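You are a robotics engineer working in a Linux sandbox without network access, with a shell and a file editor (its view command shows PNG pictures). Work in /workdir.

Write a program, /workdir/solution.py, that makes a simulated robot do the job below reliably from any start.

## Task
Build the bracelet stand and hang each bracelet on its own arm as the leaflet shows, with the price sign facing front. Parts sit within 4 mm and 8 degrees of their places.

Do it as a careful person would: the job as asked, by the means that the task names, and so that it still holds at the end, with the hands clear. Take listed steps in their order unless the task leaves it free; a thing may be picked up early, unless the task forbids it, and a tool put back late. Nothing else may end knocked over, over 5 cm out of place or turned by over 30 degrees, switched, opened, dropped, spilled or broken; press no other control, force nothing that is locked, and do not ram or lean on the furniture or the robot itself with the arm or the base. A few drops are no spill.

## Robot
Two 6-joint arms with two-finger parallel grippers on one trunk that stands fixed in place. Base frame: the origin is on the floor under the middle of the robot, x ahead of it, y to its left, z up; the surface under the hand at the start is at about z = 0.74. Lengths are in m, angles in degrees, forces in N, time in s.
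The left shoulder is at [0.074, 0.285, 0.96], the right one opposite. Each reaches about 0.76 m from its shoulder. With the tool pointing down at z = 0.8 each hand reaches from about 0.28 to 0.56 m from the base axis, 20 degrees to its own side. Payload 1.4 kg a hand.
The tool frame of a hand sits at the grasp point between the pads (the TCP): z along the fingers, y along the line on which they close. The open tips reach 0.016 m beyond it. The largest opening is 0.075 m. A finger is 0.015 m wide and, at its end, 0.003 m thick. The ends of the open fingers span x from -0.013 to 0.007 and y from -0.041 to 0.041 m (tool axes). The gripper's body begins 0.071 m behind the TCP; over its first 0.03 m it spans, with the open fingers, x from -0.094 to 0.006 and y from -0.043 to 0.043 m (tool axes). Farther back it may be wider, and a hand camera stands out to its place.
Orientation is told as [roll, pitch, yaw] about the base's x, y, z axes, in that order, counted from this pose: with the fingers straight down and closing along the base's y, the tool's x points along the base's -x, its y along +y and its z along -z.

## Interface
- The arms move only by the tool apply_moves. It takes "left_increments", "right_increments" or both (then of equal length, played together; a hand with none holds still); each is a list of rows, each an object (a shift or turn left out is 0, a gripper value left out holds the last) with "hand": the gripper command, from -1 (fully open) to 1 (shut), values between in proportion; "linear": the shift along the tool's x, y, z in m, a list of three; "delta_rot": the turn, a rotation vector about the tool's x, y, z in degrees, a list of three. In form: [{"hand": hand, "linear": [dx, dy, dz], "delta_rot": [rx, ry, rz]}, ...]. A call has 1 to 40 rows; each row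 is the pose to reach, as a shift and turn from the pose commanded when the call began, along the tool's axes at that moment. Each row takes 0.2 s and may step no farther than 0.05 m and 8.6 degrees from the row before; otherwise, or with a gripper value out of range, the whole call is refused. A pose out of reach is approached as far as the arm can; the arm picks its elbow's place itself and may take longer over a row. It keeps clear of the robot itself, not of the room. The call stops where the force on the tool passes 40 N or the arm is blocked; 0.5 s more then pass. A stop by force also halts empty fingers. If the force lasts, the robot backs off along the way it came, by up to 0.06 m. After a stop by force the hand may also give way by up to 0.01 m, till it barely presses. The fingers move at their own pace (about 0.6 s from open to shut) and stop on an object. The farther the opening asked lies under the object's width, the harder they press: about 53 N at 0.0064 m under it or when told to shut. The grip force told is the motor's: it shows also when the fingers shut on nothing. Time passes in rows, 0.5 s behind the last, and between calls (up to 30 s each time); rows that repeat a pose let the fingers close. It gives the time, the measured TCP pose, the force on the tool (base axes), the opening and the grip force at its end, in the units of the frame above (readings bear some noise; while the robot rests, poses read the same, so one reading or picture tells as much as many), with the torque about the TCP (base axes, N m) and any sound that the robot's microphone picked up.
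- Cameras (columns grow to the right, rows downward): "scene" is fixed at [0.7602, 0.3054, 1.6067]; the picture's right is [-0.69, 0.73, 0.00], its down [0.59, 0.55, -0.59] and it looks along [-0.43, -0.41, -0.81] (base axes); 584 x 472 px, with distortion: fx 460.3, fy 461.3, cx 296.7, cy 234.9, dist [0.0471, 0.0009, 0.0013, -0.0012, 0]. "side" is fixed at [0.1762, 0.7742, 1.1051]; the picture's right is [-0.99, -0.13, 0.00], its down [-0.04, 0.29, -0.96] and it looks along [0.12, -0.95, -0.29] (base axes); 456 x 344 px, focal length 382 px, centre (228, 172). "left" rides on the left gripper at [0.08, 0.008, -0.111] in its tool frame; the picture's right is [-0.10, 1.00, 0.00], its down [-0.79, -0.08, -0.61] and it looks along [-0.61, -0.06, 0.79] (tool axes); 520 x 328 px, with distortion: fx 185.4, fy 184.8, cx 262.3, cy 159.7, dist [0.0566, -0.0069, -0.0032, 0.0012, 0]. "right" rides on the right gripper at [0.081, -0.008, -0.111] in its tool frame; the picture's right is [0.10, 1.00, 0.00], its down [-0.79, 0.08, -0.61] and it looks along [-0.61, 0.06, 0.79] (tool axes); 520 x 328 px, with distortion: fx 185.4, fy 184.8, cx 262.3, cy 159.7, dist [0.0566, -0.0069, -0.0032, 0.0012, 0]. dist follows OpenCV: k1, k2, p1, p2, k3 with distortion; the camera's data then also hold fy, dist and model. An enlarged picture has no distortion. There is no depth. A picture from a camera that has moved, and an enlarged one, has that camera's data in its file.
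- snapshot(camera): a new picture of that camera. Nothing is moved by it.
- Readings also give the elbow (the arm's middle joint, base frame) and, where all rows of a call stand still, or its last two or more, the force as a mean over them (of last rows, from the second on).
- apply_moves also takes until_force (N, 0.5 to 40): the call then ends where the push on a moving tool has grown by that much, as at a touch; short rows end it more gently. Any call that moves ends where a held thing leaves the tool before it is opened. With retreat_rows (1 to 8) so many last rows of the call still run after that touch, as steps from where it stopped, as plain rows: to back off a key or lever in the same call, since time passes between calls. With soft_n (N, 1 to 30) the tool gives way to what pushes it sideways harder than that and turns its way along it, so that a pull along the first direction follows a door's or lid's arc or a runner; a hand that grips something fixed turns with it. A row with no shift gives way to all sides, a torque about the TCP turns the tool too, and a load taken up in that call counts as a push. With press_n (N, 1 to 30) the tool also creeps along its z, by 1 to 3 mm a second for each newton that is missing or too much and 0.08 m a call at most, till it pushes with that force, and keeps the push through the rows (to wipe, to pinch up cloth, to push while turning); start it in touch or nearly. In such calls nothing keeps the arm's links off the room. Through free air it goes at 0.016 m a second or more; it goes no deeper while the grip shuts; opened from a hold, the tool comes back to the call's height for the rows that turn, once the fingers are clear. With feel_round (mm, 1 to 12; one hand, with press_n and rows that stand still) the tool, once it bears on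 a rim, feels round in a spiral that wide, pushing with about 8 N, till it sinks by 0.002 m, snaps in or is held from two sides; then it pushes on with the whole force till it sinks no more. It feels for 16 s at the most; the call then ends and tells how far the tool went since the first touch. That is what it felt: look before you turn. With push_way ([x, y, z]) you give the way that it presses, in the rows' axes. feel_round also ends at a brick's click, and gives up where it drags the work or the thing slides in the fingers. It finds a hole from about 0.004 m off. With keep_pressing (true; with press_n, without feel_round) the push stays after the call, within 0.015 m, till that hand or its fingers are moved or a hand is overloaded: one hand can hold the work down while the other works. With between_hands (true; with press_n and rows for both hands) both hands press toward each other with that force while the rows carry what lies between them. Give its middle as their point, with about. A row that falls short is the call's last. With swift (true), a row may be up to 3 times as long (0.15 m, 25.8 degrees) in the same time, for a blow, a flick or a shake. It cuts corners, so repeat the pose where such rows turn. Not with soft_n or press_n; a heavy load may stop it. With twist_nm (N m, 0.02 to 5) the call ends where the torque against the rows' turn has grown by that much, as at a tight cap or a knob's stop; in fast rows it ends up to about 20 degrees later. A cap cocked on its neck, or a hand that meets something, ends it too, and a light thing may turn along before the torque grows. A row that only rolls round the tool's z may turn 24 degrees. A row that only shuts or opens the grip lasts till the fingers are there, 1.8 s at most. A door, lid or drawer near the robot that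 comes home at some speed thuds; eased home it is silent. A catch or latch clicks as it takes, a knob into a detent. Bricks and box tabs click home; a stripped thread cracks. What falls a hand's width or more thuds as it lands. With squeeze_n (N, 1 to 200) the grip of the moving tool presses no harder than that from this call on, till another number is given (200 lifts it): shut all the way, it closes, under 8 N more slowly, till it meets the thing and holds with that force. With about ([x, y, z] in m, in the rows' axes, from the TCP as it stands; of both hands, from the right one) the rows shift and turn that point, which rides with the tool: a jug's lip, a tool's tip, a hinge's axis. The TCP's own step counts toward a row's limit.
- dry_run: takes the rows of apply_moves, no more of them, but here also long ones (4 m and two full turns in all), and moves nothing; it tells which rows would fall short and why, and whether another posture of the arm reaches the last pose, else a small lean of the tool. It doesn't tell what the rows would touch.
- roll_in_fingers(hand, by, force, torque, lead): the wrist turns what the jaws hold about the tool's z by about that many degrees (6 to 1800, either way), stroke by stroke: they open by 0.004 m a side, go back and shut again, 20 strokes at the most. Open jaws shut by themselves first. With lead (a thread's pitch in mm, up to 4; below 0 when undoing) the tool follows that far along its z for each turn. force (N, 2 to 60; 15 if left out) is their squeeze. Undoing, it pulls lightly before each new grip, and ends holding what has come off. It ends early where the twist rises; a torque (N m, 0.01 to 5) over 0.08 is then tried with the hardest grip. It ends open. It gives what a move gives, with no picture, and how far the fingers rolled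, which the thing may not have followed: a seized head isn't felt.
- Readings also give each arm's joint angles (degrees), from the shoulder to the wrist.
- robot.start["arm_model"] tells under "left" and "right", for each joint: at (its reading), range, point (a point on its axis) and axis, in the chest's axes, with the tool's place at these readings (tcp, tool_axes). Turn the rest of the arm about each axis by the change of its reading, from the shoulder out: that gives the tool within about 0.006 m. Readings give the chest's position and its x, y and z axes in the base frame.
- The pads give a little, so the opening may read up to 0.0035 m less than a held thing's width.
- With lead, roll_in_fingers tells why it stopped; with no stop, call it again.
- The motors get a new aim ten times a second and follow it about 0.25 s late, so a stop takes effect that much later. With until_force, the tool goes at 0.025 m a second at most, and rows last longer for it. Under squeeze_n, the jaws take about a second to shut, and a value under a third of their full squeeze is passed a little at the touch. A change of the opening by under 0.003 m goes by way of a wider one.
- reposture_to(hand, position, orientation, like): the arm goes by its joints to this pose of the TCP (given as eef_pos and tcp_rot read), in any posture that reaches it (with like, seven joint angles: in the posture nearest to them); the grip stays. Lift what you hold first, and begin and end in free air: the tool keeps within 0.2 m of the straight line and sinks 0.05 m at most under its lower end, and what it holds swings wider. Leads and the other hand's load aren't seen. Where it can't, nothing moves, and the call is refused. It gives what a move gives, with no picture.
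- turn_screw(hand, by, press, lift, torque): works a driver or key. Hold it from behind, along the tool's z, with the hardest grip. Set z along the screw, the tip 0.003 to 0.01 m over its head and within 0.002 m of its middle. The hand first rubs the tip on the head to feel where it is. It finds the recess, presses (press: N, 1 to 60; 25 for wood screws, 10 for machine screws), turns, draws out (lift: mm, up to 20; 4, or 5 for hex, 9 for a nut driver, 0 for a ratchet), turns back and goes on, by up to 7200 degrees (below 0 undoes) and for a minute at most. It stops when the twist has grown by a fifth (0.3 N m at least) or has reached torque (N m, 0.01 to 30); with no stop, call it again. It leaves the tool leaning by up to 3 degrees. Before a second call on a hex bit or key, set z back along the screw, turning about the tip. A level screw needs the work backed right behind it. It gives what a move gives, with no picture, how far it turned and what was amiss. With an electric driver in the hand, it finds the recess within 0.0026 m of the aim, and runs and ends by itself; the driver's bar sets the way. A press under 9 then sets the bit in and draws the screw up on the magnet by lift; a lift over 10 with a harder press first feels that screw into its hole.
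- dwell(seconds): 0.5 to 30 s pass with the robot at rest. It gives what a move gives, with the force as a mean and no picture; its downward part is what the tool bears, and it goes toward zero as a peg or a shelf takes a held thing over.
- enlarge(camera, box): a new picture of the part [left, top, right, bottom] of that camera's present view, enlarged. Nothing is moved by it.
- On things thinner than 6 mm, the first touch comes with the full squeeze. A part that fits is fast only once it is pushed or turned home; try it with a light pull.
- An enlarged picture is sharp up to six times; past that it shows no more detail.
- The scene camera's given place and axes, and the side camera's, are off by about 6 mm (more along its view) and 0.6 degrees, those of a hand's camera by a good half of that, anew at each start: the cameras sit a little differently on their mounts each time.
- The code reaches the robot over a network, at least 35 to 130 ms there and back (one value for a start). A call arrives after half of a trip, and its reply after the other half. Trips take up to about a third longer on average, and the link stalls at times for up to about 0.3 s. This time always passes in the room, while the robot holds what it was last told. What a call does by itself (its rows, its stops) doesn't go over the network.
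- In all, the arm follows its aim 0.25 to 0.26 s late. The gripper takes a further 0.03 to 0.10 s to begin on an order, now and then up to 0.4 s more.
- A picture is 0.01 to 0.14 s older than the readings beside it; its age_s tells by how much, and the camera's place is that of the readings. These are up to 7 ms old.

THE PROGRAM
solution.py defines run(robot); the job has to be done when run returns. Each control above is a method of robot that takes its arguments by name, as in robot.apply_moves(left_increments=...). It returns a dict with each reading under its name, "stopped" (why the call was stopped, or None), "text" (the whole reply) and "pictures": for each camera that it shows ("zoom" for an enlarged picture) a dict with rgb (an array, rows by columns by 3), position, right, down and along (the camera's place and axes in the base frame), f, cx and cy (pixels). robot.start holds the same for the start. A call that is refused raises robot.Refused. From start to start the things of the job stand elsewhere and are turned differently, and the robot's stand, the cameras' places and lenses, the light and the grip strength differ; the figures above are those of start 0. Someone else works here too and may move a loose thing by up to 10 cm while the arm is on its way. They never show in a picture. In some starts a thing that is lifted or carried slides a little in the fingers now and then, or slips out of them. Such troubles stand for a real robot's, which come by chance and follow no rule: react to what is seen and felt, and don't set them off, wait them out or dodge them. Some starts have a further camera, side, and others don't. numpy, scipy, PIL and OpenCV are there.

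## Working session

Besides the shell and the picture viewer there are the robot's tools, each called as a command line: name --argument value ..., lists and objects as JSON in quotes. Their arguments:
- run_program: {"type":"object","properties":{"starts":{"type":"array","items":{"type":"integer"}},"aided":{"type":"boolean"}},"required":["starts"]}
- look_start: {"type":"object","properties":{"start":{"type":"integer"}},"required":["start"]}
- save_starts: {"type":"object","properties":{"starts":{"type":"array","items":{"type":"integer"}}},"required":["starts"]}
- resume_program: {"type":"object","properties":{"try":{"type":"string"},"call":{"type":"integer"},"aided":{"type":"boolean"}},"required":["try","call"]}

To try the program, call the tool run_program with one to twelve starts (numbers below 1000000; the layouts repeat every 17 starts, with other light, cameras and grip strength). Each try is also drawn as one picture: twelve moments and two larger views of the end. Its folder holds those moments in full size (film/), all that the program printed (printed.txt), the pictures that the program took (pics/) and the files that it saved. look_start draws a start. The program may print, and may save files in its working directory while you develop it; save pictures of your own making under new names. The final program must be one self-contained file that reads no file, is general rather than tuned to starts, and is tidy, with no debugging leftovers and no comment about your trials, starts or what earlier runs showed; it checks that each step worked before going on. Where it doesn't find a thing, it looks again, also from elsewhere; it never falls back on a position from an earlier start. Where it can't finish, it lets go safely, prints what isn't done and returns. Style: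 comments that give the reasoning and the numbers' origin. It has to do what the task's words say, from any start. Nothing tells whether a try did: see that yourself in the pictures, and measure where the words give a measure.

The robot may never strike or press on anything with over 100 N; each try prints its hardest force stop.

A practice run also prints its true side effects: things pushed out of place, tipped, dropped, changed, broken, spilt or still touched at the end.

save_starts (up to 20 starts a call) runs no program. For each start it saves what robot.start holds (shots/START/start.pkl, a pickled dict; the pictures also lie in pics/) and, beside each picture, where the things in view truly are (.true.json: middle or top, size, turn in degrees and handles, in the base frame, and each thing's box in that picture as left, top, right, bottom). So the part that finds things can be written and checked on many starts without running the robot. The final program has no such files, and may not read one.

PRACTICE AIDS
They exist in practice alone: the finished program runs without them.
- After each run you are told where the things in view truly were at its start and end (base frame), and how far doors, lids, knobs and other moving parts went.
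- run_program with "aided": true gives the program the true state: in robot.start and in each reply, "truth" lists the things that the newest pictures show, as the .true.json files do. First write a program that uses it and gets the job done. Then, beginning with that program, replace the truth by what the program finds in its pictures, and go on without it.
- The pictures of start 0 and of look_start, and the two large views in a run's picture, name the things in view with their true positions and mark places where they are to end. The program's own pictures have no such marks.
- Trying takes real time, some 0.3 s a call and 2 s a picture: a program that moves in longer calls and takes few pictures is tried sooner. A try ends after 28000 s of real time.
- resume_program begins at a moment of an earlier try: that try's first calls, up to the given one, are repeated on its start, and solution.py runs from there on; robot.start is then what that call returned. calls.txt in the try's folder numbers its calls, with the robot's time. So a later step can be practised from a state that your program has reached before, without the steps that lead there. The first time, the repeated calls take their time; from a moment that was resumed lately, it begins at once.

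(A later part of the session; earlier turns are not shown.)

```bash
cd /workdir; cat src/i_job.py
```

```text
# -------------------------------------------------------------------------------------------- the job

# Views that between them cover the table, for the left hand: x, y, z, yaw, tilt. They differ widely in
# posture, which lets the filter tell the joints' errors from the things' places.
SURVEY = [(0.30, 0.40, 1.02, 10, 8), (0.40, 0.30, 1.03, 0, 20), (0.30, 0.30, 1.01, -90, 0),
          (0.30, 0.08, 1.0, -90, 0), (0.30, 0.12, 1.02, -25, 8), (0.27, 0.25, 1.01, -40, -3)]


# Large and tall things are sought first; what they account for is no evidence for the rest.
THINGS = ["base", "rack", "tall post", "medium post", *FIXTURES, "bar 1", "bar 2", "bar 3", *BRACELETS, "sign",
          "short post", "cone"]


class Job:
    def __init__(self, robot):
        self.world = World(robot)
        self.hands = self.world.arms
        self.things = {name: Body(self.world, name.rstrip(" 123")) for name in THINGS}
        self.slots = {self.things[colour]: Body(self.world, "slot") for colour in BRACELETS}
        # The parts that have been handled, with the goals where they may be found.
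        self.handled, self.touch_ups, self.inspected = {}, Counter(), set()
        self.known, self.surveyed, self.roomy, self.home = {}, False, False, None

    def prepare(self):
        """Ties each hand's camera to its fingers and clears the view."""
        world = self.world
        for hand in self.hands:
            x, y, _ = hand.pose[:3, 3]
            hand.drive(hand.between(hand.angles, hand.reach(tool(x - 0.02, y, 1.02, 0, 6)), 0.02)[1:], grip=FULL_OPEN)
            view = picture(world, hand.name, cube(hand.pose, (0.01, 0.05, 0.018)))
            match = Match(view, [Fingertip(hand, 1), Fingertip(hand, -1)], 6, 0.8)
            if match.score > 0.55:
                match.commit()
            world.remove(view)
            hand.park()

    def keep_view(self, hand, points=None):
        view = picture(self.world, hand.name, points)
        view.attach(None)
        return view

    def survey(self):
        """Pictures of the whole table from the free hands, each time from somewhat different places."""
        views = []
        for hand in self.hands:
            hand.park()
        for hand in (hand for hand in self.hands if not hand.held):
            hand.grip(0.004)
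            for x, y, z, yaw, tilt in SURVEY + self.surveyed * RANDOM.normal(0, [0.01, 0.02, 0, 8, 3], (len(SURVEY), 5)):
                # A view that the stand is in the way of is raised.
                poses = tool(x, y * hand.side, z + np.array([0, 0.03, 0.06]), yaw * hand.side, tilt)
                q = inverse(hand.side, poses)
                for pose in poses[(headroom(q) > 0) & (hand.room(np.nan_to_num(q), hand.obstacles()) > 0.025)][:1]:
                    with suppress(Trouble):
                        hand.travel(pose)
                        views.append(self.keep_view(hand))
            hand.park()
        return views

    def stands(self, body, views):
        """Whether nothing in the views speaks against where a body is thought to be."""
        if body.lost:
            return False
        # A post that bears a bar is hard to see, but cannot have moved without it.
        if body.kind in FIXTURES or body.parent in self.hands or body.kind in POSTS and body.bears:
            return True
        before = self.world.snapshot()
        if confirm(body, views, unseen=1) > 0.7:
            return True
        self.world.restore(before)
        return False

    def guesses(self, body, views, trust):
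        """Where a body may be; its present place gets a bonus of trust."""
        evidence, goal = Evidence(views, WORK_AREA, body), self.handled.get(body)
        if body.parent in self.hands:
            n = 300
            slid = at(RANDOM.normal(0, 0.015, n), 0, RANDOM.normal(0, 0.015, n)) @ ry(RANDOM.normal(0, 30, n))
            guesses = [(evidence.score(body.shape, body.parent.pose @ T), T, in_hand(T, [0.004, 0.001, 0.004], [2, 6, 2]),
                        body.parent) for T in slid @ body.local]
            guesses = sorted(guesses, key=lambda g: -g[0])[:8]
        else:
            guesses = guesses_for(body, evidence, self.surveyed)
            for guess in goal.guesses()[::-1] if goal else ():
                guesses.insert(0, (evidence.score(body.shape, goal.parent.pose @ guess[0]) + 0.2, *guess))
        if not body.lost:
            guesses.insert(0, (evidence.score(body.shape, body.pose) + trust, body.local, body.give / 4, body.parent))
        return guesses

    def seek(self, body, views, trust):
        """Puts a body where the views make it likeliest; tells whether they bear that out well."""
        before, give = self.known[body]
        support = best_guess(body, views, self.guesses(body, views, trust), *((12, 10) if body.kind == "base" else (4, 3)))
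        stayed = gap(before, body.pose)[0] < 0.008 and not body.lost
        if stayed:
            body.give = give
        T = body.pose
        if body in self.slots and abs(T[2, 3] - TABLE - body.shape.rests[0, 2, 3]) < 0.005:
            # A bracelet that stands upright is in a slot of a holder.
            self.slots[body].local = at(T[0, 3], T[1, 3], TABLE) @ rz(np.degrees(np.arctan2(-T[0, 1], T[1, 1])))
        print("   seek", body.kind, "%.2f" % support, body.pose[:3, 3] * 1e3, stayed)
        return support > (0.55 if stayed else 0.73)

    def look_closer(self, body, views, trust):
        """Takes a hand to the likeliest places of a body in turn, till one is borne out."""
        visited = []
        while len(visited) < 4 and len(views) < 30:
            poses = [pose if parent is None else parent.pose @ pose for _, pose, _, parent in self.guesses(body, views, 0)]
            poses = [body.pose] * (not body.lost) + poses
            poses = [pose for pose in poses if all(gap(pose, place)[0] > 0.05 for place in visited)] + poses
            if not poses:
                return
            visited.append(poses[0])
            spots = apply(poses[0], [p for _, p in body.shape.spots])
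            for hand in sorted((h for h in self.hands if not h.held), key=lambda h: -h.side * spots[0, 1]):
                hand.other.park()
                if go_and_see(hand, spots, body, across=poses[0][:3, [0, 2]] * (body.kind == "sign"), floor=TABLE + 0.1):
                    views.append(self.keep_view(hand))
                    fit(views[-1], [], neighbours(self.world, spots.mean(0), body))
                    if self.seek(body, views, trust):
                        return
                    break

    def take_stock(self, suspect=None):
        """Finds all things, or those again that are no longer where they were."""
        world, doubtful = self.world, []
        for view in list(world.views):
            world.remove(view)
        views = self.survey()
        self.known = {body: (body.pose, body.give) for body in self.things.values()}
        for name, body in self.things.items():
            if bar_through(body):
                # A hand may have brushed it, which only a close look tells.
                self.inspected.add(body)
                doubtful.append((body, views, 0))
            elif body is suspect or not self.stands(body, views):
                # Small things have look-alikes in the clutter, so it takes more to believe that they have moved.
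                trust = 0.4 if body is not suspect and body.shape.draw else 0.1
                if not self.seek(body, views, trust) and name not in FIXTURES:
                    doubtful.append((body, views, trust))
            if name == "medium post" and not self.surveyed:
                # The large things, now known, tie the fixed camera to the hands.
                views.append(picture(world, "scene"))
                match = Match(views[-1], [b for b in world.bodies if not b.lost] or [body], 8)
                if match.score > 0.6:
                    match.commit()
        for doubt in doubtful:
            self.look_closer(*doubt)
        for view in views:
            world.remove(view)
        self.surveyed = True

    def steps(self):
        """The leaflet's steps as (part, goal); within a step the place farthest from the robot comes first."""
        things, base = self.things, self.things["base"]
        posts = sorted(POSTS, key=lambda name: -(base.pose @ at(y=POSTS[name][1]))[0, 3])
        # The bars are alike. The farthest suits the farthest post, as the hand must lean for both.
        bars = sorted((things[f"bar {k}"] for k in "123"), key=lambda bar: (bar.parent not in self.hands, -bar.pose[0, 3]))
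        mounted = {bar.parent.kind: bar for bar in bars if isinstance(bar.parent, Body)}
        loose = [bar for bar in bars if bar not in mounted.values()]
        bars = {name: mounted.get(name) or loose.pop(0) for name in posts}
        rings = sorted(BRACELETS, key=lambda c: (BRACELETS[c][0] != "tall post", posts.index(BRACELETS[c][0])))
        return ([(things[name], Joint(base, at(0, POSTS[name][1], BASE_TOP - TENON), TENON, 0.0015)) for name in posts]
                + [(bars[name], Joint(things[name], at(z=POSTS[name][0] - TENON + BAR_HALF), TENON, 0.0015, at(z=-BAR_HALF)))
                   for name in posts]
                + [(things["cone"], Joint(base, at(*CONE_HOLE, BASE_TOP - 0.012), 0.012, 0.001)),
                   (things["sign"], Joint(base, at(*SIGN_SLOT, BASE_TOP - SIGN_DEPTH), SIGN_DEPTH, 0.0005))]
                # A bracelet swings when it is let go, so only a later look can tell that it hangs askew.
                + [(things[c], Peg(bars[BRACELETS[c][0]], BRACELETS[c][1], things[c] in self.inspected)) for c in rings])

    def undone(self):
        """The steps still to be done. Setting a bracelet right may upset others, so it is tried twice at most."""
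        return [(part, goal) for part, goal in self.steps()
                if not (goal.holds(part) or self.touch_ups[part] > 1 and bar_through(part) is goal.parent)]

    def hardship(self, shift):
        """What placing the cone and the sign, at the very front, would cost were the stand shifted so."""
        world, base = self.world, self.things["base"]
        before, total = world.snapshot(), 0
        base.local = at(*shift) @ base.local
        for part, goal in self.undone():
            if part.kind in ("cone", "sign"):
                site, grasps, obstacles = goal.site(part), part.shape.grasps(3000), scenery(part)
                total += min((h.cost for hand in self.hands for h in best_holds(hand, [site], *grasps, obstacles)), default=20)
            goal.take(part)
        world.restore(before)
        return total

    def make_room(self):
        """Shifts the stand where it stands too near the robot or too far; it must stay within 5 cm."""
        base, now = self.things["base"], self.hardship([0, 0, 0])
        self.home = base.pose if self.home is None else self.home
        print("   hardship", now)
        if now > 7:
            rim = apply(base.pose, line(at(y=-0.13), at(y=0.13), 0.02)[:, None, :3, 3] + [(x, 0, 0.013) for x in (-0.1, 0, 0.1)])
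            others = [(b.shape, b.pose) for b in self.world.bodies if b.root is not base]
            shifts = apply(rz(around(90)), [(0.04, 0, 0)])[:, 0] + (self.home - base.pose)[:3, 3]
            shifts = [shift for shift in shifts if clearance(rim + shift, 0, others).min() > 0.003]
            costs = [self.hardship(shift) for shift in shifts]
            print("   hardship", shifts, costs)
            if costs and min(costs) < now - 3:
                drag(self.things["medium post"], shifts[np.argmin(costs)])
        self.roomy = True

    def deliver(self, part, goal):
        if part.lost or goal.parent.lost:
            raise Missing(part if part.lost else goal.parent, "has not been found")
        self.touch_ups[part] += bool(bar_through(part))
        self.inspected.discard(part)
        for hand in self.hands:
            if hand.held not in (None, part):
                set_down(hand)
        for _ in range(6):
            holds = plan(part, goal)
            if part.parent not in self.hands:
                pick(holds[0], part)
                self.handled[part] = goal
            elif len(holds) > 1:
                take_over(holds[1], part)
            else:
                return (plug if isinstance(goal, Joint) else hang)(holds[0], part, goal)
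        raise Trouble(f"the {part.kind} finds no hold that suits its place")

    def recover(self, trouble, failures):
        """Brings the hands and the knowledge of the scene back into order."""
        for hand in self.hands:
            back_off(hand)
        if isinstance(trouble, Missing) or failures > 1:
            self.take_stock(getattr(trouble, "body", None))
        # A hold that has failed three times is given up for a new one.
        for hand in self.hands:
            if hand.held and failures % 3 == 0:
                set_down(hand)

    def work(self):
        """Goes through the steps till a last survey finds them all done, or till eight tries in a row fail."""
        trouble, failures = None, 0
        for _ in range(50):
            try:
                if trouble:
                    self.recover(trouble, failures)
                if not self.surveyed:
                    self.prepare()
                if not (self.surveyed and self.undone()):
                    self.take_stock()
                if not self.undone():
                    return
                if not self.roomy and self.undone()[0][0].kind not in POSTS:
                    self.make_room()
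                self.deliver(*self.undone()[0])
                trouble, failures = None, 0
            # A fit or a plan that breaks down in its numbers is a failed try like any other.
            except (Trouble, ArithmeticError, LookupError, ValueError) as error:
                print("Trying again:", error)
                trouble, failures = error, failures + 1
                if failures == 8:
                    return

    def leave(self):
        """Puts down what is still held and takes the hands clear, with three tries for each."""
        for hand in self.hands * 3:
            with suppress(Trouble):
                back_off(hand)
                if hand.held:
                    set_down(hand)
                hand.park()


def run(robot):
    job = Job(robot)
    job.work()
    job.leave()
    undone = [part.kind + " bracelet" * (part.kind in BRACELETS) for part, goal in job.steps() if not goal.holds(part)]
    print("Not in place: " + ", ".join(undone) if undone else "The stand is built and the bracelets hang on it.")
```

```bash
cd /workdir; cat src/d_finding.py src/f_looking.py
```

```text
# ------------------------------------------------------------------------------------- finding things

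GRID = 0.004
WORK_AREA = (0.12, 0.96, -0.76, 0.64)
FIXTURES = ("leaflet", "carton")


class Evidence:
    """How well some views agree that a place holds a paint that no known thing accounts for."""

    def __init__(self, views, area, without=None):
        self.xs, self.ys = np.arange(*area[:2], GRID), np.arange(*area[2:], GRID)
        self.views, self.layers, self.images = views, {}, {}
        self.slim = without is not None and without.shape.draw is not None
        self.covers = [[(b, v.covers(b)) for b in v.world.bodies if b is not without] for v in views]

    def sees(self, point):
        """In how many of the views a point is not hidden."""
        return sum(v.shows(apply(inv(v.pose), [point]), [(b.shape, inv(v.pose) @ b.pose, 0.002) for b, _ in covers])[0]
                   for v, covers in zip(self.views, self.covers))

    def image(self, k, paint):
        """Two channels: the paint's likelihood times the pixel's weight, and that weight."""
        if (k, paint) not in self.images:
            view = self.views[k]
            p = view.paints[paint]
            weight = cv2.resize(view.clear[0].astype(np.uint8) * 255, None, fx=3, fy=3, interpolation=cv2.INTER_NEAREST)
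            weight = np.pad(weight, (0, 2))[:p.shape[0], :p.shape[1]]
            for body, mask in self.covers[k]:
                alike = any(s.paint == paint for s in body.shape.solids)
                weight[mask] = 0 if alike else np.minimum(weight[mask], p[mask])
            self.images[k, paint] = np.dstack([cv2.multiply(p, weight, scale=1 / 255), weight])
        return self.images[k, paint]

    def layer(self, paint, z):
        z = round(z / 0.005) * 0.005
        if (paint, z) not in self.layers:
            total = np.zeros((len(self.ys), len(self.xs), 2), np.float32)
            cells = np.array([[GRID, 0, self.xs[0]], [0, GRID, self.ys[0]], [0, 0, z], [0, 0, 1]])
            for k, view in enumerate(self.views):
                to_camera = inv(view.pose)[:3] @ cells
                lens = np.array([[view.f, 0, view.centre[0]], [0, view.f, view.centre[1]], [0, 0, 1]])
                seen = cv2.warpPerspective(self.image(k, paint), lens @ to_camera, total.shape[1::-1],
                                           flags=cv2.INTER_LINEAR | cv2.WARP_INVERSE_MAP)
                depth = to_camera[2, 0] * np.arange(len(self.xs)) + to_camera[2, 1] * np.arange(len(self.ys))[:, None]
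                total += seen * (depth + to_camera[2, 2] > 0.03)[..., None]
            layer = total[..., 0] / (total[..., 1] + 180)
            # No part is 5 cm thick, so a broad patch of its colour is wall or floor.
            self.layers[paint, z] = cv2.morphologyEx(layer, cv2.MORPH_TOPHAT, np.ones((13, 13))) if self.slim else layer
        return self.layers[paint, z]

    def score(self, shape, pose):
        places = apply(pose, [p for _, p in shape.spots])
        i = np.clip(np.searchsorted(self.xs, places[:, 0] - GRID / 2), 0, len(self.xs) - 1)
        j = np.clip(np.searchsorted(self.ys, places[:, 1] - GRID / 2), 0, len(self.ys) - 1)
        return np.mean([self.layer(paint, z)[row, column]
                        for (paint, _), z, row, column in zip(shape.spots, places[:, 2], j, i)])

    def candidates(self, shape, rest, count, swing=180):
        """The best (score, pose) for a shape in a resting pose, over all places and headings."""
        spots = apply(rest, [p for _, p in shape.spots])
        pad = int(abs(spots[:, :2]).max() * 1.5 / GRID) + 1
        layers = [np.pad(self.layer(paint, z), pad) for (paint, _), z in zip(shape.spots, spots[:, 2])]
        rows, columns = len(self.ys), len(self.xs)
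        best, heading = np.zeros((rows, columns)), np.zeros((rows, columns))
        for yaw in np.arange(-swing, swing, np.clip(2 * GRID / shape.radius * 57, 4, 12) // 2 * 2):
            steps = pad + np.round(apply(rz(yaw), spots)[:, :2] / GRID).astype(int)
            score = sum(layer[j:j + rows, i:i + columns] for layer, (i, j) in zip(layers, steps)) / len(layers)
            heading[score > best] = yaw
            best = np.maximum(best, score)
        peaks = np.argwhere((best == maximum_filter(best, max(7, int(shape.radius / GRID / 3)))) & (best > 0.15))
        found = [(best[j, i], at(self.xs[i], self.ys[j]) @ rz(heading[j, i]) @ rest) for j, i in peaks]
        return sorted(found, key=lambda c: -c[0])[:count]


def resting(pose, shift, degrees, rock=0.2):
    """Covariance, in its own axes, of a thing that lies on a level surface."""
    A = adjoint(inv(at(*pose[:3, 3])) @ pose)
    return A.T @ spread([shift, shift, 0.0003], [rock, rock, degrees]) @ A


def in_sight(view, body):
    """Roughly how many pixels of the body's outline a view could show."""
    spots = apply(inv(view.pose) @ body.pose, [p for _, p in body.shape.spots])
    return view.shows(spots, []).mean() * body.shape.radius * view.f / norm(spots.mean(0))


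def confirm(body, views, most=5, tries=4, unseen=0):
    """Fits a body in the views that show it best.

    Gives the share of its outlines that lie on edges, which tends to unseen where little of it shows.
    """
    ranked = sorted(((in_sight(v, body), v) for v in views if body not in v.matched), key=lambda r: -r[0])
    found, total = 0, 8 + 22 * unseen
    for size, view in ranked[:most]:
        if size > 3:
            match = Match(view, [body], tries)
            found, total = found + match.support[0] * match.length[0], total + match.length[0]
            if match.support[0] > 0.6:
                match.commit()
    return (found + 30 * unseen) / total


def best_guess(body, views, guesses, most=4, tries=4):
    """Puts the body at the best of some (colour score, pose, covariance, parent); gives its edge support."""
    world = body.world
    before, best = world.snapshot(), (0, 0, None)
    for colour, *guess in guesses:
        if colour + 1 > best[0]:
            body.put(*guess)
            for view in views:
                view.matched = {b: m for b, m in view.matched.items() if b is not body}
            support = confirm(body, views, most, tries)
            if colour + support > best[0]:
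                best = colour + support, support, world.snapshot()
            world.restore(before)
    if best[2] is not None:
        world.restore(best[2])
    return best[1]


def guesses_for(body, evidence, anyhow):
    """Likely places of a body, best first: (colour score, pose, covariance, parent).

    Unless anyhow, it is taken to stand as it was laid out.
    """
    kind, shape, guesses = body.kind, body.shape, []
    others = [b for b in body.world.bodies if b is not body]
    if kind in FIXTURES:
        # These face the robot. Their colours are those of the wall and the table, so only edges tell.
        return [(score / 3, pose, spread([0.015, 0.03, 0.0003], [0.2, 0.2, 4]), None)
                for score, pose in evidence.candidates(shape, at(z=TABLE), 10, 16)]
    for rack in (b for b in others if b.kind == "rack"):
        for seat in RACK_SEATS.get(kind, ()):
            if all(gap(b.pose, rack.pose @ seat)[0] > 0.01 for b in others):
                # The sign has play in its slot, and the cone may face any way.
                guesses.append((evidence.score(shape, rack.pose @ seat) + 0.25, seat,
                                spread(0.0005, [2.0 if kind == "sign" else 0.4, 0.4, 0.7]), rack))
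    slabs = [b for b in others if b.kind in ("base", "rack")]

    def possible(pose, level):
        middle = apply(pose, [shape.middle])[0]
        borne = any(b.shape.distance(apply(inv(b.pose), [[*middle[:2], TABLE + 0.01]])) < 0 for b in slabs)
        # The leaflet's pictures and the wall behind it are full of look-alikes.
        behind = any(x > -0.005 and abs(y) < 0.3 for b in others if b.kind == "leaflet" and not b.lost
                     for x, y, _ in apply(inv(b.pose), [middle]))
        return borne == (level > TABLE) and (
            shape.draw is None or 0.17 < middle[0] < 0.78 and not behind and evidence.sees(middle) > 1)

    for level in (TABLE, TABLE + 0.025)[:1 + anyhow]:
        for rest in shape.rests if anyhow else shape.rests[:1]:
            found = (c for c in evidence.candidates(shape, at(z=level) @ rest, 80) if possible(c[1], level))
            for score, pose in islice(found, {"base": 1, "rack": 3}.get(kind, 8)):
                middle = apply(pose, [shape.middle])[0]
                # Colours alone tell neither an end from the other nor the turn of so slim a thing as a post.
                upright = kind in POSTS and abs(pose[2, 2]) > 0.9
                for yaw in (0, 30, 60) if upright else (0, 180) if kind in ("base", "rack") else (0,):
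                    turned = at(*middle) @ rz(yaw) @ at(*-middle) @ pose
                    covariance = resting(turned, 0.003 + shape.radius / 16, 12 if upright else 4)
                    if kind in BRACELETS:
                        covariance += spread(0.0007, [2, 6, 0])
                    # The rack's ends are told apart by what stands in it.
                    filled = sum(max(evidence.score(SHAPES[part], turned @ seat) for seat in RACK_SEATS[part])
                                 for part in ("tall post", "medium post")) if kind == "rack" else 0
                    guesses.append((score + filled / 2, turned, covariance, None))
                    if body.fallen:
                        # It may also lean on something.
                        guesses.append((score - 0.05, at(z=0.008) @ turned, covariance + spread(0.008, 8), None))
    return sorted(guesses, key=lambda g: -g[0])[:16]


# -------------------------------------------------------------------------------------------- looking

def raw_pixels(lens, camera, points):
    """Where points fall in a camera's plain picture, and whether they are within it."""
    c = apply(inv(camera), points)
    flat = c[:, :2] / np.maximum(c[:, 2:], 1e-3)
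    k1, k2 = lens.get("dist", (0, 0))[:2]
    r2 = np.minimum((flat ** 2).sum(1, keepdims=True), 3)
    u = flat * (1 + k1 * r2 + k2 * r2 ** 2) * lens["f"] + [lens["cx"], lens["cy"]]
    return u, ((u > 4) & (u < np.array(lens["rgb"].shape[1::-1]) - 5)).all(1)


def unhidden(eye, points, things):
    free = np.ones(len(points), bool)
    for shape, T in things:
        back = inv(T)
        free &= ~shape.hides(apply(back, points), apply(back, [eye])[0], -0.001)
    return free


def share_seen(world, name, points, *without):
    """The share of some points that a camera sees, were it not for the bodies named."""
    camera = world.cameras[name].pose
    things = [(b.shape, b.pose) for b in world.bodies if b not in without]
    things += [(Balls(arm.balls(), RADII), EYE) for arm in world.arms]
    return np.mean(raw_pixels(world.lenses[name], camera, points)[1] & unhidden(camera[:3, 3], points, things))


def picture(world, name, points=None):
    """A new view of all that a camera sees, or an enlarged one of some points."""
    lens = world.lenses[name]
    size = np.array(lens["rgb"].shape[1::-1])
    low, high = 0 * size, size
    if points is not None:
        u = np.clip(raw_pixels(lens, world.cameras[name].pose, points)[0], 0, size)
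        # Enlarging gains detail up to six times.
        span = size * np.clip(((np.ptp(u, axis=0) + 8) / size).max(), 1 / 6, 1)
        low = np.clip((u.max(0) + u.min(0) - span) / 2, 0, size - span)
        high = low + span
    reply = world.call("enlarge", camera=name, box=[int(round(x)) for x in (*low, *high)])
    return View(world, name, reply["pictures"]["zoom"])


def cube(pose, half):
    return apply(pose, np.array(rectangle(2, 2, -1) + rectangle(2, 2, 1)) * half)


def hull_of(body, margin=0.012):
    return cube(body.pose @ at(*body.shape.middle), np.ptp(body.shape.corners, axis=0) / 2 + margin)


def in_hand(local, shift, degrees):
    """Covariance of a held part, in its own axes, from standard deviations in the tool's."""
    A = adjoint(inv(local))
    return A @ spread(shift, degrees) @ A.T


def neighbours(world, centre, *without):
    near = [(b.shape.distance(apply(inv(b.pose), [centre]))[0], b) for b in world.bodies
            if b.kind not in FIXTURES + ("slot",) and b not in without]
    return [b for distance, b in sorted(near, key=lambda n: n[0])[:6] if distance < 0.1]


def ray(camera, body):
    """The direction in which a body has a camera, in the body's axes."""
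    eye = (inv(body.pose) @ camera.pose)[:3, 3]
    return eye / norm(eye)


def edge_on(camera, body):
    """Whether a camera sees a flat part from near its plane, where a shift in that plane goes unnoticed."""
    return abs(ray(camera, body)[1]) < (0.25 if body.kind in BRACELETS else 0.4 if body.kind == "sign" else 0)


def second_fit(view, body, shifted):
    """Matches a body that fits poorly; if shifted, also as if it, what bears it or the looking arm had moved."""
    world = view.world
    # What is joined to it must fit as well. Where that has been seen in its place, only the body can have moved.
    kin = [b for b in world.bodies if b is not body and b.root is body.root and in_sight(view, b) > 3]
    steady = any(view.matched.get(b, (0, 0, 0))[2] > 30 for b in kin)
    bodies = [body] + [b for b in kin if not steady and b.kind not in BRACELETS][:4]
    tries = 12 if body.kind in BRACELETS else 4
    best = Match(view, bodies, tries)
    for size in (0.3, 1) * (shifted and not (body.kind in BRACELETS and edge_on(view, body))):
        if best.quality[0] < 0.72:
            before, node = world.snapshot(), body
            while isinstance(node, Body) and (node is body or not steady):
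                node.loosen(node.give * size ** 2)
                node = node.parent
            for arm in {body.root.parent, view.parent.parent} - {None}:
                arm.loosen(4 * size ** 2)
            match = Match(view, bodies, int(5 * tries * size))
            if (match.quality[0] > max(best.quality[0] + 0.12, 0.72) and match.score > best.score + 0.03
                    and match.length[0] > 0.6 * best.length[0]):
                best = match
            else:
                world.restore(before)
    # A poor match may bear out a place, but not move it far: it may have caught on a neighbour's edge.
    good = best.support[0] > 0.58 and best.weakest[0] > 0.25 and (best.quality[0] > 0.72 or norm(best.x[:3]) < 0.003)
    if good:
        best.commit()
    return bool(good)


def fit(view, bodies, extras=(), shifted=True):
    """Matches bodies, and extras where they fit. Tells for each body: True, False, or None if it is unseen."""
    verdict, together = dict.fromkeys(bodies), [*bodies, *extras]
    while together:
        match = Match(view, together, 4)
        seen = [b for b, length in zip(together, match.length) if length >= 8]
        good = [b for b, quality in zip(together, match.quality) if quality > (0.8 if b in bodies else 0.7)]
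        verdict.update({b: b in good for b, length in zip(together, match.length) if length >= 16 and b in bodies})
        if good == seen:
            match.commit()
            break
        together = good
    return {b: second_fit(view, b, shifted) if seen is False else seen for b, seen in verdict.items()}


def look(world, name, bodies, points, enlarged=True, shifted=True):
    """Takes a picture and matches the bodies named, along with what else stands about the points."""
    view = picture(world, name, points if enlarged else None)
    verdict = fit(view, bodies, neighbours(world, points.mean(0), *bodies), shifted)
    world.remove(view)
    return verdict


def go_and_see(hand, points, *without, across=np.zeros((3, 1)), floor=TABLE):
    """Brings the hand's camera to where it sees the points, best at right angles to the columns of across."""
    world, n, centre = hand.world, 1500, points.mean(0)
    mount = world.cameras[hand.name].local
    # The upper third of the picture is free of the fingers.
    rays = np.c_[uniform(-0.6, 0.6, n), uniform(-0.6, -0.25, n), np.ones(n)]
    ranges = uniform(0.17, 0.42, n)
    spots = apply(mount, rays / norm(rays, axis=1)[:, None] * ranges[:, None])
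    poses = tool(*centre, uniform(-180, 180, n), uniform(0, 80, n)) @ rz(uniform(-100, 100, n)) @ at(*-spots.T)
    q, eyes = inverse(hand.side, poses), (poses @ mount)[:, :3, 3]
    costs = 8 * ranges + norm((q - hand.angles) * hand.LEVER, axis=1) + uniform(0, 0.3, n)
    costs += 3 * norm((eyes - centre) / ranges[:, None] @ across, axis=1)
    order = np.flatnonzero((headroom(q) > 4) & (poses[:, 2, 3] > floor + 0.04))
    order = order[np.argsort(costs[order])][:300]
    obstacles = hand.obstacles()
    things = hand.obstacles(*without)
    order = order[hand.room(q[order], obstacles) > 0.025] if len(order) else order
    for i in sorted(order[:80], key=lambda i: costs[i] - 4 * unhidden(eyes[i], points, things).mean())[:3]:
        try:
            hand.travel(poses[i])
            return True
        except Trouble:
            pass
    return False
```

```bash
cd /workdir; cat src/b_shapes.py
```

```text
# --------------------------------------------------------------------------------------------- shapes

class Solid:
    """A convex piece of a thing. For collisions it counts as its box, or as a drum about an axis."""

    def __init__(self, corners, paint=None, axis=None):
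        self.corners = V = np.asarray(corners, float)
        self.paint, self.axis, self.pieces = paint, axis, [V]
        self.middle, self.half = (V.max(0) + V.min(0)) / 2, (V.max(0) - V.min(0)) / 2
        hull = ConvexHull(V)
        normals = hull.equations[:, :3]
        edges = np.array([(face[k - 1], face[k - 2], f, g) for f, face in enumerate(hull.simplices)
                          for k, g in enumerate(hull.neighbors[f]) if g > f and normals[f] @ normals[g] < 1 - 1e-7])
        self.edges = np.stack([V[edges[:, 0]], V[edges[:, 1]], np.tile(V.mean(0), (len(edges), 1))], 1)
        self.normals = normals[edges[:, 2:]]
        self.crease = self.normals.prod(1).sum(1) < 0.5
        self.planes = np.unique(hull.equations.round(7), axis=0)

    def keep_edges(self, keep):
        self.edges, self.normals, self.crease = self.edges[keep], self.normals[keep], self.crease[keep]

    def interior(self):
        """Random points well inside."""
        points = RANDOM.dirichlet(np.full(len(self.corners), 1.5 / len(self.corners)), 600) @ self.corners
        depth = -(points @ self.planes[:, :3].T + self.planes[:, 3]).max(1)
        return points[depth > min(0.0045, depth.max() / 2)]

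    def outline(self, eye):
        """The edges that show from the eye: the silhouette and the sharp creases."""
        facing = ((eye - self.edges[:, :1]) * self.normals).sum(2) > 0
        return self.edges[(facing[:, 0] != facing[:, 1]) | (self.crease & facing[:, 0])]

    def hides(self, points, eye, grow):
        depth = points @ self.planes[:, :3].T + self.planes[:, 3] - grow
        slope = (eye - points) @ self.planes[:, :3].T
        cross = -depth / np.where(slope == 0, 1e-12, slope)
        return np.where(slope < 0, cross, 0).max(1) < np.where(slope >= 0, cross, 1).min(1)

    def distance(self, points):
        d = abs(points - self.middle)
        if self.axis is None:
            d -= self.half
        else:
            a = self.axis
            d = np.stack([np.hypot(d[:, a - 1], d[:, a - 2]) - self.half[a - 1], d[:, a] - self.half[a]], 1)
        return norm(np.maximum(d, 0), axis=1) + np.minimum(d.max(1), 0)


def behind_balls(points, eye, centres, radii):
    """Whether a ball lies between each point and the eye."""
    rays, centres = points - eye, centres - eye
    lengths = norm(rays, axis=1, keepdims=True)
    along = (rays / lengths) @ centres.T
    chord = radii ** 2 - (centres ** 2).sum(1) + along ** 2
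    return ((chord > 0) & (along > 0) & (along - np.sqrt(abs(chord)) < lengths)).any(1)


class Beads:
    """A bracelet: a ring of beads about the y axis."""
    COUNT, CIRCLE, BEAD = 17, 0.0332, 0.0058

    def __init__(self, paint, margin=0.0):
        self.paint, self.margin = paint, margin
        self.centres = (ry(np.arange(self.COUNT) * 360 / self.COUNT) @ at(z=self.CIRCLE))[:, :3, 3]
        self.corners = np.vstack([self.centres * (1 + self.BEAD / self.CIRCLE) + [0, s * self.BEAD, 0] for s in (-1, 1)])
        self.pieces = self.centres[:, None] + self.BEAD * np.vstack([np.eye(3), -np.eye(3)])

    def interior(self):
        return self.centres

    def outline(self, eye):
        u = np.cross(eye - self.centres, [0.3, 0.5, 0.8])
        v = np.cross(eye - self.centres, u)
        a = np.linspace(0, 2 * np.pi, 25)[:, None, None]
        rim = self.centres + self.BEAD * (np.cos(a) * u / norm(u, axis=1)[:, None]
                                          + np.sin(a) * v / norm(v, axis=1)[:, None])
        edges = np.stack([rim[:-1], rim[1:], 0 * rim[1:] + self.centres], 2).reshape(-1, 3, 3)
        # One bead hardly shows against another.
        return edges[~self.hides(2 * edges[:, 0] - eye, eye, -0.0002)]

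    def hides(self, points, eye, grow):
        return behind_balls(points, eye, self.centres, self.BEAD + grow)

    def distance(self, points):
        return np.hypot(np.hypot(points[:, 0], points[:, 2]) - self.CIRCLE, points[:, 1]) - self.BEAD - self.margin


def rectangle(width, depth, z, x=0.0, y=0.0):
    return [(x + i * width / 2, y + j * depth / 2, z) for i, j in ((1, 1), (-1, 1), (-1, -1), (1, -1))]


def circle(radius, z, x=0.0, y=0.0):
    a = np.arange(28) * 2 * np.pi / 28
    return list(zip(x + 1.004 * radius * np.cos(a), y + 1.004 * radius * np.sin(a), z + 0 * a))


def box(width, depth, bottom, top, paint=None, x=0.0, y=0.0):
    return Solid(rectangle(width, depth, bottom, x, y) + rectangle(width, depth, top, x, y), paint)


def lathed(profile, paint, axis=2):
    return Solid(np.roll(sum((circle(r, z) for r, z in profile), []), axis - 2, 1), paint, axis)


class Shape:
    """What a kind of thing looks like, how it may lie and, for a part, how it can be held.

    marks: outlines of holes, counter-clockwise seen from outside.
    rests: its poses on a level surface, the one in which it is laid out first.
    turns: the turns that leave it the same.
    balls: (x, y, z, radius) that fill it, to keep it clear of things while it is carried.
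    draw: a function that draws random grasps as families of (hand poses, width, costs).
    weight: in N, as the arm's sag tells it.
    """

    def __init__(self, solids, marks=(), rests=(EYE,), turns=(EYE,), balls=(), draw=None, weight=0.1):
        self.solids, self.rests, self.turns, self.weight = solids, np.array(rests), np.array(turns), weight
        self.marks, self.balls, self.draw = [np.array(m) for m in marks], np.array(balls), draw
        self.corners = np.vstack([s.corners for s in solids])
        self.middle = (self.corners.max(0) + self.corners.min(0)) / 2
        self.radius = norm(self.corners - self.middle, axis=1).max()

    def outline(self, eye):
        """Rows of (start, end, a point inside) for the edges that may show from the eye."""
        edges = [s.outline(eye) for s in self.solids]
        edges += [np.stack([m, np.roll(m, 1, 0), 0 * m + m.mean(0)], 1) for m in self.marks
                  if np.cross(m[1] - m[0], m[2] - m[1]) @ (eye - m[0]) > 0]
        return np.vstack(edges)

    def hides(self, points, eye, grow=-2e-4):
        """Whether the shape, grown by so much, lies between each point and the eye."""
        hidden = np.zeros(len(points), bool)
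        near = np.flatnonzero(behind_balls(points, eye, self.middle[None], self.radius + abs(grow)))
        for solid in self.solids if len(near) else ():
            hidden[near] |= solid.hides(points[near], eye, grow)
        return hidden

    def distance(self, points):
        return np.min([s.distance(points.reshape(-1, 3)) for s in self.solids], 0).reshape(points.shape[:-1])

    @cached_property
    def spots(self):
        """Some twenty points (paint, place) spread through the shape."""
        spots = [(s.paint, p) for s in self.solids for p in s.interior()]
        places, chosen = np.array([p for _, p in spots]), [0]
        while len(chosen) < 20:
            chosen.append(cdist(places, places[chosen]).min(1).argmax())
        return [spots[i] for i in chosen]

    def grasps(self, count):
        """Random grasps (hand poses in the part's frame, widths, costs) that keep the part off the palm."""
        families = self.draw(count)
        poses = np.vstack([f[0] for f in families])
        widths, costs = (np.concatenate([f[k] * np.ones(len(f[0])) for f in families]) for k in (1, 2))
        palm = np.array(ARM_BALLS[6])
        free = (self.distance(apply(poses, palm[:, :3])) - palm[:, 3]).min(1) > 0.006
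        return poses[free], widths[free], costs[free]


TIP = 0.016


def pinch(T, depth=0.009):
    """Grasps that close along the y of T on its origin, the tips reaching depth past it along -z."""
    return T @ DOWN @ at(0.001, 0, depth - TIP)


def around(step):
    return np.arange(-180.0, 180, step)


# All sizes below were measured by fitting the shapes to enlarged pictures.
TENON, BASE_TOP, BAR_HALF = 0.018, 0.026, 0.0165


def post_shape(length):
    def tenon(end, inward):
        return Solid(rectangle(0.011, 0.011, end) + rectangle(0.014, 0.014, end + inward * 0.0015)
                     + rectangle(0.014, 0.014, end + inward * TENON), "wood")

    def draw(n):
        spot = at(z=uniform(0.029, length - 0.029, n))
        return [(pinch(spot @ rz(choice(around(90), n)) @ ry(uniform(-180, 180, n)), 0.011), 0.024, 0.0)]

    return Shape([box(0.0236, 0.0236, TENON, length - TENON, "wood"), tenon(0, 1), tenon(length, -1)],
                 rests=[EYE, at(-length / 2, 0, 0.012) @ ry(90)],
                 turns=chain([EYE, at(z=length) @ rx(180)], rz(around(90))), draw=draw, weight=5.6 * (length - 0.023),
                 balls=[(0, 0, z, 0.015) for z in np.linspace(0.012, length - 0.012, int(length / 0.015))])


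def bar_shape():
    def draw(n):
        # The block's flat sides set the bar straight in the hand and take a push best; the farther out on
        # an arm, the more easily the bar pivots between the pads.
        m = n // 4
        on_block = pinch(at(z=0.002) @ rz(choice([0, 180], m)) @ ry(uniform(-50, 50, m) + choice([0, 0, 180], m)))
        x, depth = uniform(0.026, 0.075, n) * choice([-1, 1], n), uniform(0.003, 0.01, n)
        on_arm = pinch(at(x) @ rx(uniform(-1, 1, n) * choice([60, 180], n)) @ rz(choice([0, 180], n))
                       @ ry(uniform(-70, 70, n)), depth)
        # The finger's plate must not reach over the block, which stands out from the linen.
        corners = apply(inv(on_arm) @ at(np.sign(x) * 0.014), [(0, y, z) for y in (-0.0165, 0.0165)
                                                                 for z in (-0.0165, 0.0165)])
        ok = ~((corners[..., 0] < 0.009) & (corners[..., 2] < 0.018)
               & (corners[..., 0] > corners[..., 2] - 0.023)).any(1)
        return [(on_block, 0.033, 0.0), (on_arm[ok], 0.031, (0.4 + 15 * abs(x) + 0.003 / depth)[ok])]

    arms = [lathed([(0.0155, s * 0.014), (0.0155, s * 0.083), (0.0146, s * 0.0851), (0.0125, s * 0.086)], "linen", 0)
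            for s in (-1, 1)]
    return Shape([box(0.028, 0.033, -BAR_HALF, BAR_HALF, "wood")] + arms,
                 rests=[at(z=BAR_HALF)], turns=rz([0, 180]), draw=draw, weight=0.7,
                 balls=[(x, 0, 0, 0.018) for x in np.linspace(-0.074, 0.074, 11)] + [(0, 0, 0, 0.023)])


def cone_shape():
    def draw(n):
        # The collar gives the pads a line to bear on, the taper hardly more than a point.
        def at_height(z):
            return pinch(at(z=z) @ rz(uniform(-180, 180, n // 2)) @ ry(uniform(-140, 140, n // 2)))
        z = uniform(0.038, 0.06, n // 2)
        return [(at_height(0.0245), 0.028, 0.0), (at_height(z), 0.035 - 0.33 * z, 30 * z)]

    return Shape([lathed([(0.014, 0.012), (0.014, 0.024)], "wood"),
                  lathed([(0.0125, 0.024), (0.0047, 0.0705), (0.0035, 0.0717)], "linen"),
                  lathed([(0.004, 0), (0.005, 0.001), (0.005, 0.012)], "wood")],
                 rests=[EYE, at(-0.03, 0, 0.0185) @ ry(101)], turns=rz(around(12)), draw=draw,
                 balls=[(0, 0, z, r) for z, r in ((0.005, 0.006), (0.019, 0.015), (0.036, 0.012), (0.05, 0.009),
                                                   (0.064, 0.008))])


def sign_shape():
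    def draw(n):
        # Held by its faces only, since a card buckles when squeezed edge to edge. Its play in the rack
        # and the soft wrist let it be taken somewhat askew, which gains reach.
        x, askew = uniform(-0.027, 0.027, n), uniform(-12, 12, n) * choice([0, 0, 1], n)
        spot = at(x, 0, uniform(0.025, 0.041, n)) @ rx(askew)
        return [(pinch(spot @ rz(choice([0, 180], n)) @ ry(uniform(-180, 180, n))), 0.003,
                 25 * abs(x) + abs(askew) / 3)]

    return Shape([box(0.07, 0.003, 0, 0.05, "linen")], draw=draw,
                 rests=[EYE, at(0, -0.025, 0.0015) @ rx(-90), at(0, 0.025, 0.0015) @ rx(90)],
                 balls=[(x, 0, z, 0.007) for x in np.linspace(-0.03, 0.03, 6) for z in np.linspace(0.005, 0.045, 4)])


def bracelet_shape(colour):
    beads = Beads(colour)
    steps = around(360 / Beads.COUNT)

    def draw(n):
        # Two neighbouring beads are pinched. The more nearly that is along the ring's axis, the more of the
        # hole is left to the bar; a ring that lies flat is pinched across, and only just past the beads' middle.
        between = ry(choice(steps, n) + 180 / Beads.COUNT) @ at(z=Beads.CIRCLE)
        lean, roll = uniform(-55, 55, n), uniform(-1, 1, n) * choice([0, 40, 60, 110], n)
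        poses = pinch(between @ rx(roll) @ rz(choice([0, 180], n)) @ ry(lean), np.where(abs(roll) < 60, 0.007, 0.004))
        fingers = [apply(poses @ at(y=s * Beads.BEAD), FINGER_BALLS[:, :3] * [1, s, 1]).reshape(-1, 3) for s in (1, -1)]
        ok = np.min([beads.distance(f).reshape(n, -1) - FINGER_BALLS[:, 3] for f in fingers], (0, 2)) > -0.0025
        return [(poses[ok], 0.011, ((lean / 50) ** 2 + (roll / 50) ** 2)[ok])]

    return Shape([beads], rests=[at(z=0.046), at(z=Beads.BEAD) @ rx(90)], turns=chain(rz([0, 180]), ry(steps)),
                 balls=np.c_[beads.centres, np.full(Beads.COUNT, 0.006)], draw=draw, weight=0.35)


# The stand's frame has its front toward -y, so +x is the right in the leaflet's pictures.
POSTS = {"short post": (0.0895, -0.046), "medium post": (0.1445, 0.029), "tall post": (0.1995, 0.104)}
CONE_HOLE, SIGN_SLOT, SIGN_DEPTH = (0.055, -0.109), (-0.045, -0.109), 0.01
# The rack's holes, as the poses of what stands in them.
RACK_SEATS = {"cone": [at(0.065, -0.068, 0.012)], "sign": [at(-0.04, -0.068, 0.024 - SIGN_DEPTH)],
              **{post: at([-0.07, 0, 0.07], 0, 0.024 - TENON) for post in POSTS}}
# Where the leaflet hangs each bracelet, in the order of its steps 5 and 6: post and place along the bar.
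BRACELETS = {"pink": ("tall post", 0.052), "blue": ("tall post", -0.052),
             "black": ("medium post", 0.052), "green": ("medium post", -0.052),
             "orange": ("short post", 0.052), "red": ("short post", -0.052)}

FINGERTIP = Solid([(x, y, 0.0155) for x in (0.0059, -0.0051) for y in (0, 0.003)]
                  + [(0.0049, 0, -0.0165), (-0.0321, 0, -0.0165), (0.0049, 0.0095, -0.0165)])
FINGERTIP.crease[:] = False

# Where the base meets the table its edges are lost in shadow, so they are not matched.
SLAB = box(0.2, 0.26, 0, BASE_TOP, "wood")
SLAB.keep_edges(SLAB.edges[:, :2, 2].max(1) > 0)

SHAPES = {name: post_shape(length) for name, (length, _) in POSTS.items()}
SHAPES.update({colour: bracelet_shape(colour) for colour in BRACELETS})
SHAPES.update(
    bar=bar_shape(), cone=cone_shape(), sign=sign_shape(),
    base=Shape([SLAB],
               [rectangle(0.0146, 0.0146, BASE_TOP, 0, y) for _, y in POSTS.values()]
               + [circle(0.0054, BASE_TOP, *CONE_HOLE), rectangle(0.0712, 0.0042, BASE_TOP, *SIGN_SLOT)]),
    rack=Shape([box(0.22, 0.117, 0, 0.024, "dark", y=-0.033)],
               [rectangle(0.015, 0.015, 0.024), circle(0.0055, 0.024, 0.065, -0.068)]),
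    # The part of a holder that one bracelet stands in.
    slot=Shape([box(0.072, 0.05, 0, 0.006, "tray")]
               + [box(0.072, 0.0037, 0.006, 0.029, "tray", y=y) for y in (-0.0085, 0.0085)]),
    halo=Shape([Beads(None, 0.005)]),
    carton=Shape([box(0.1, 0.175, 0, 0.09, "tray")]),
    # The leaflet is an A3 sheet that leans back from its lower edge.
    leaflet=Shape([Solid(apply(ry(-60), rectangle(0.297, 0.42, 0, 0.152) + rectangle(0.297, 0.42, -0.002, 0.152)),
                         "linen")]),
    fingertip=Shape([FINGERTIP]),
    # A finger and the palm, in the tool's frame, with the finger's pad at y = 0.
    finger=Shape([FINGERTIP,
                  Solid([(x, y, z) for z, back, thick in ((-0.016, -0.034, 0.012), (-0.055, -0.1, 0.03))
                         for x in (0.007, back) for y in (0, thick)]),
                  box(0.051, 0.075, -0.072, -0.057, x=-0.02, y=-0.003)]),
    palm=Shape([box(0.1, 0.086, -0.087, -0.068, x=-0.044), box(0.06, 0.06, -0.2, -0.087, x=-0.044)]),
    # The robot's own crossbar and mast.
    trunk=Shape([box(0.234, 0.9, 0.805, 0.868, x=0.042), box(0.07, 0.07, 0.868, 1.8, x=-0.047)]
                + [box(0.08, 0.08, 0.868, 0.93, x=0.06, y=y) for y in (-0.3, 0.3)]))


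def clearance(points, radii, obstacles, floor=TABLE, far=0.03):
    """Least gap, up to far, between each set of balls and the floor or any (shape, pose) obstacle."""
    room = np.minimum(points[..., 2] - floor - radii, far)
    low, high = points.min((0, 1)), points.max((0, 1))
    for shape, T in obstacles:
        middle = T[:3, :3] @ shape.middle + T[:3, 3]
        if norm(middle - np.clip(middle, low, high)) > shape.radius + 0.05 + far:
            continue
        offset = points - middle
        near = np.einsum("ijk,ijk->ij", offset, offset) < (shape.radius + far + radii) ** 2
        if near.any():
            gaps = shape.distance(apply(inv(T), points[near])) - np.broadcast_to(radii, near.shape)[near]
            room[near] = np.minimum(room[near], gaps)
    return room.min(1)


def arm_room(points, obstacles, floor=TABLE):
    """Least gap that the balls of an arm keep from the obstacles, and its hand from its own upper arm."""
    elbow = points[:, 4:5]
    down = (points[:, :1] - elbow) / norm(points[:, :1] - elbow, axis=2, keepdims=True)
    offset = points[:, HAND] - elbow
    offset -= np.clip((offset * down).sum(2, keepdims=True), 0, UPPER_ARM) * down
    return np.minimum(clearance(points, RADII, obstacles, floor), (norm(offset, axis=2) - RADII[HAND]).min(1) - RADII[0])
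```

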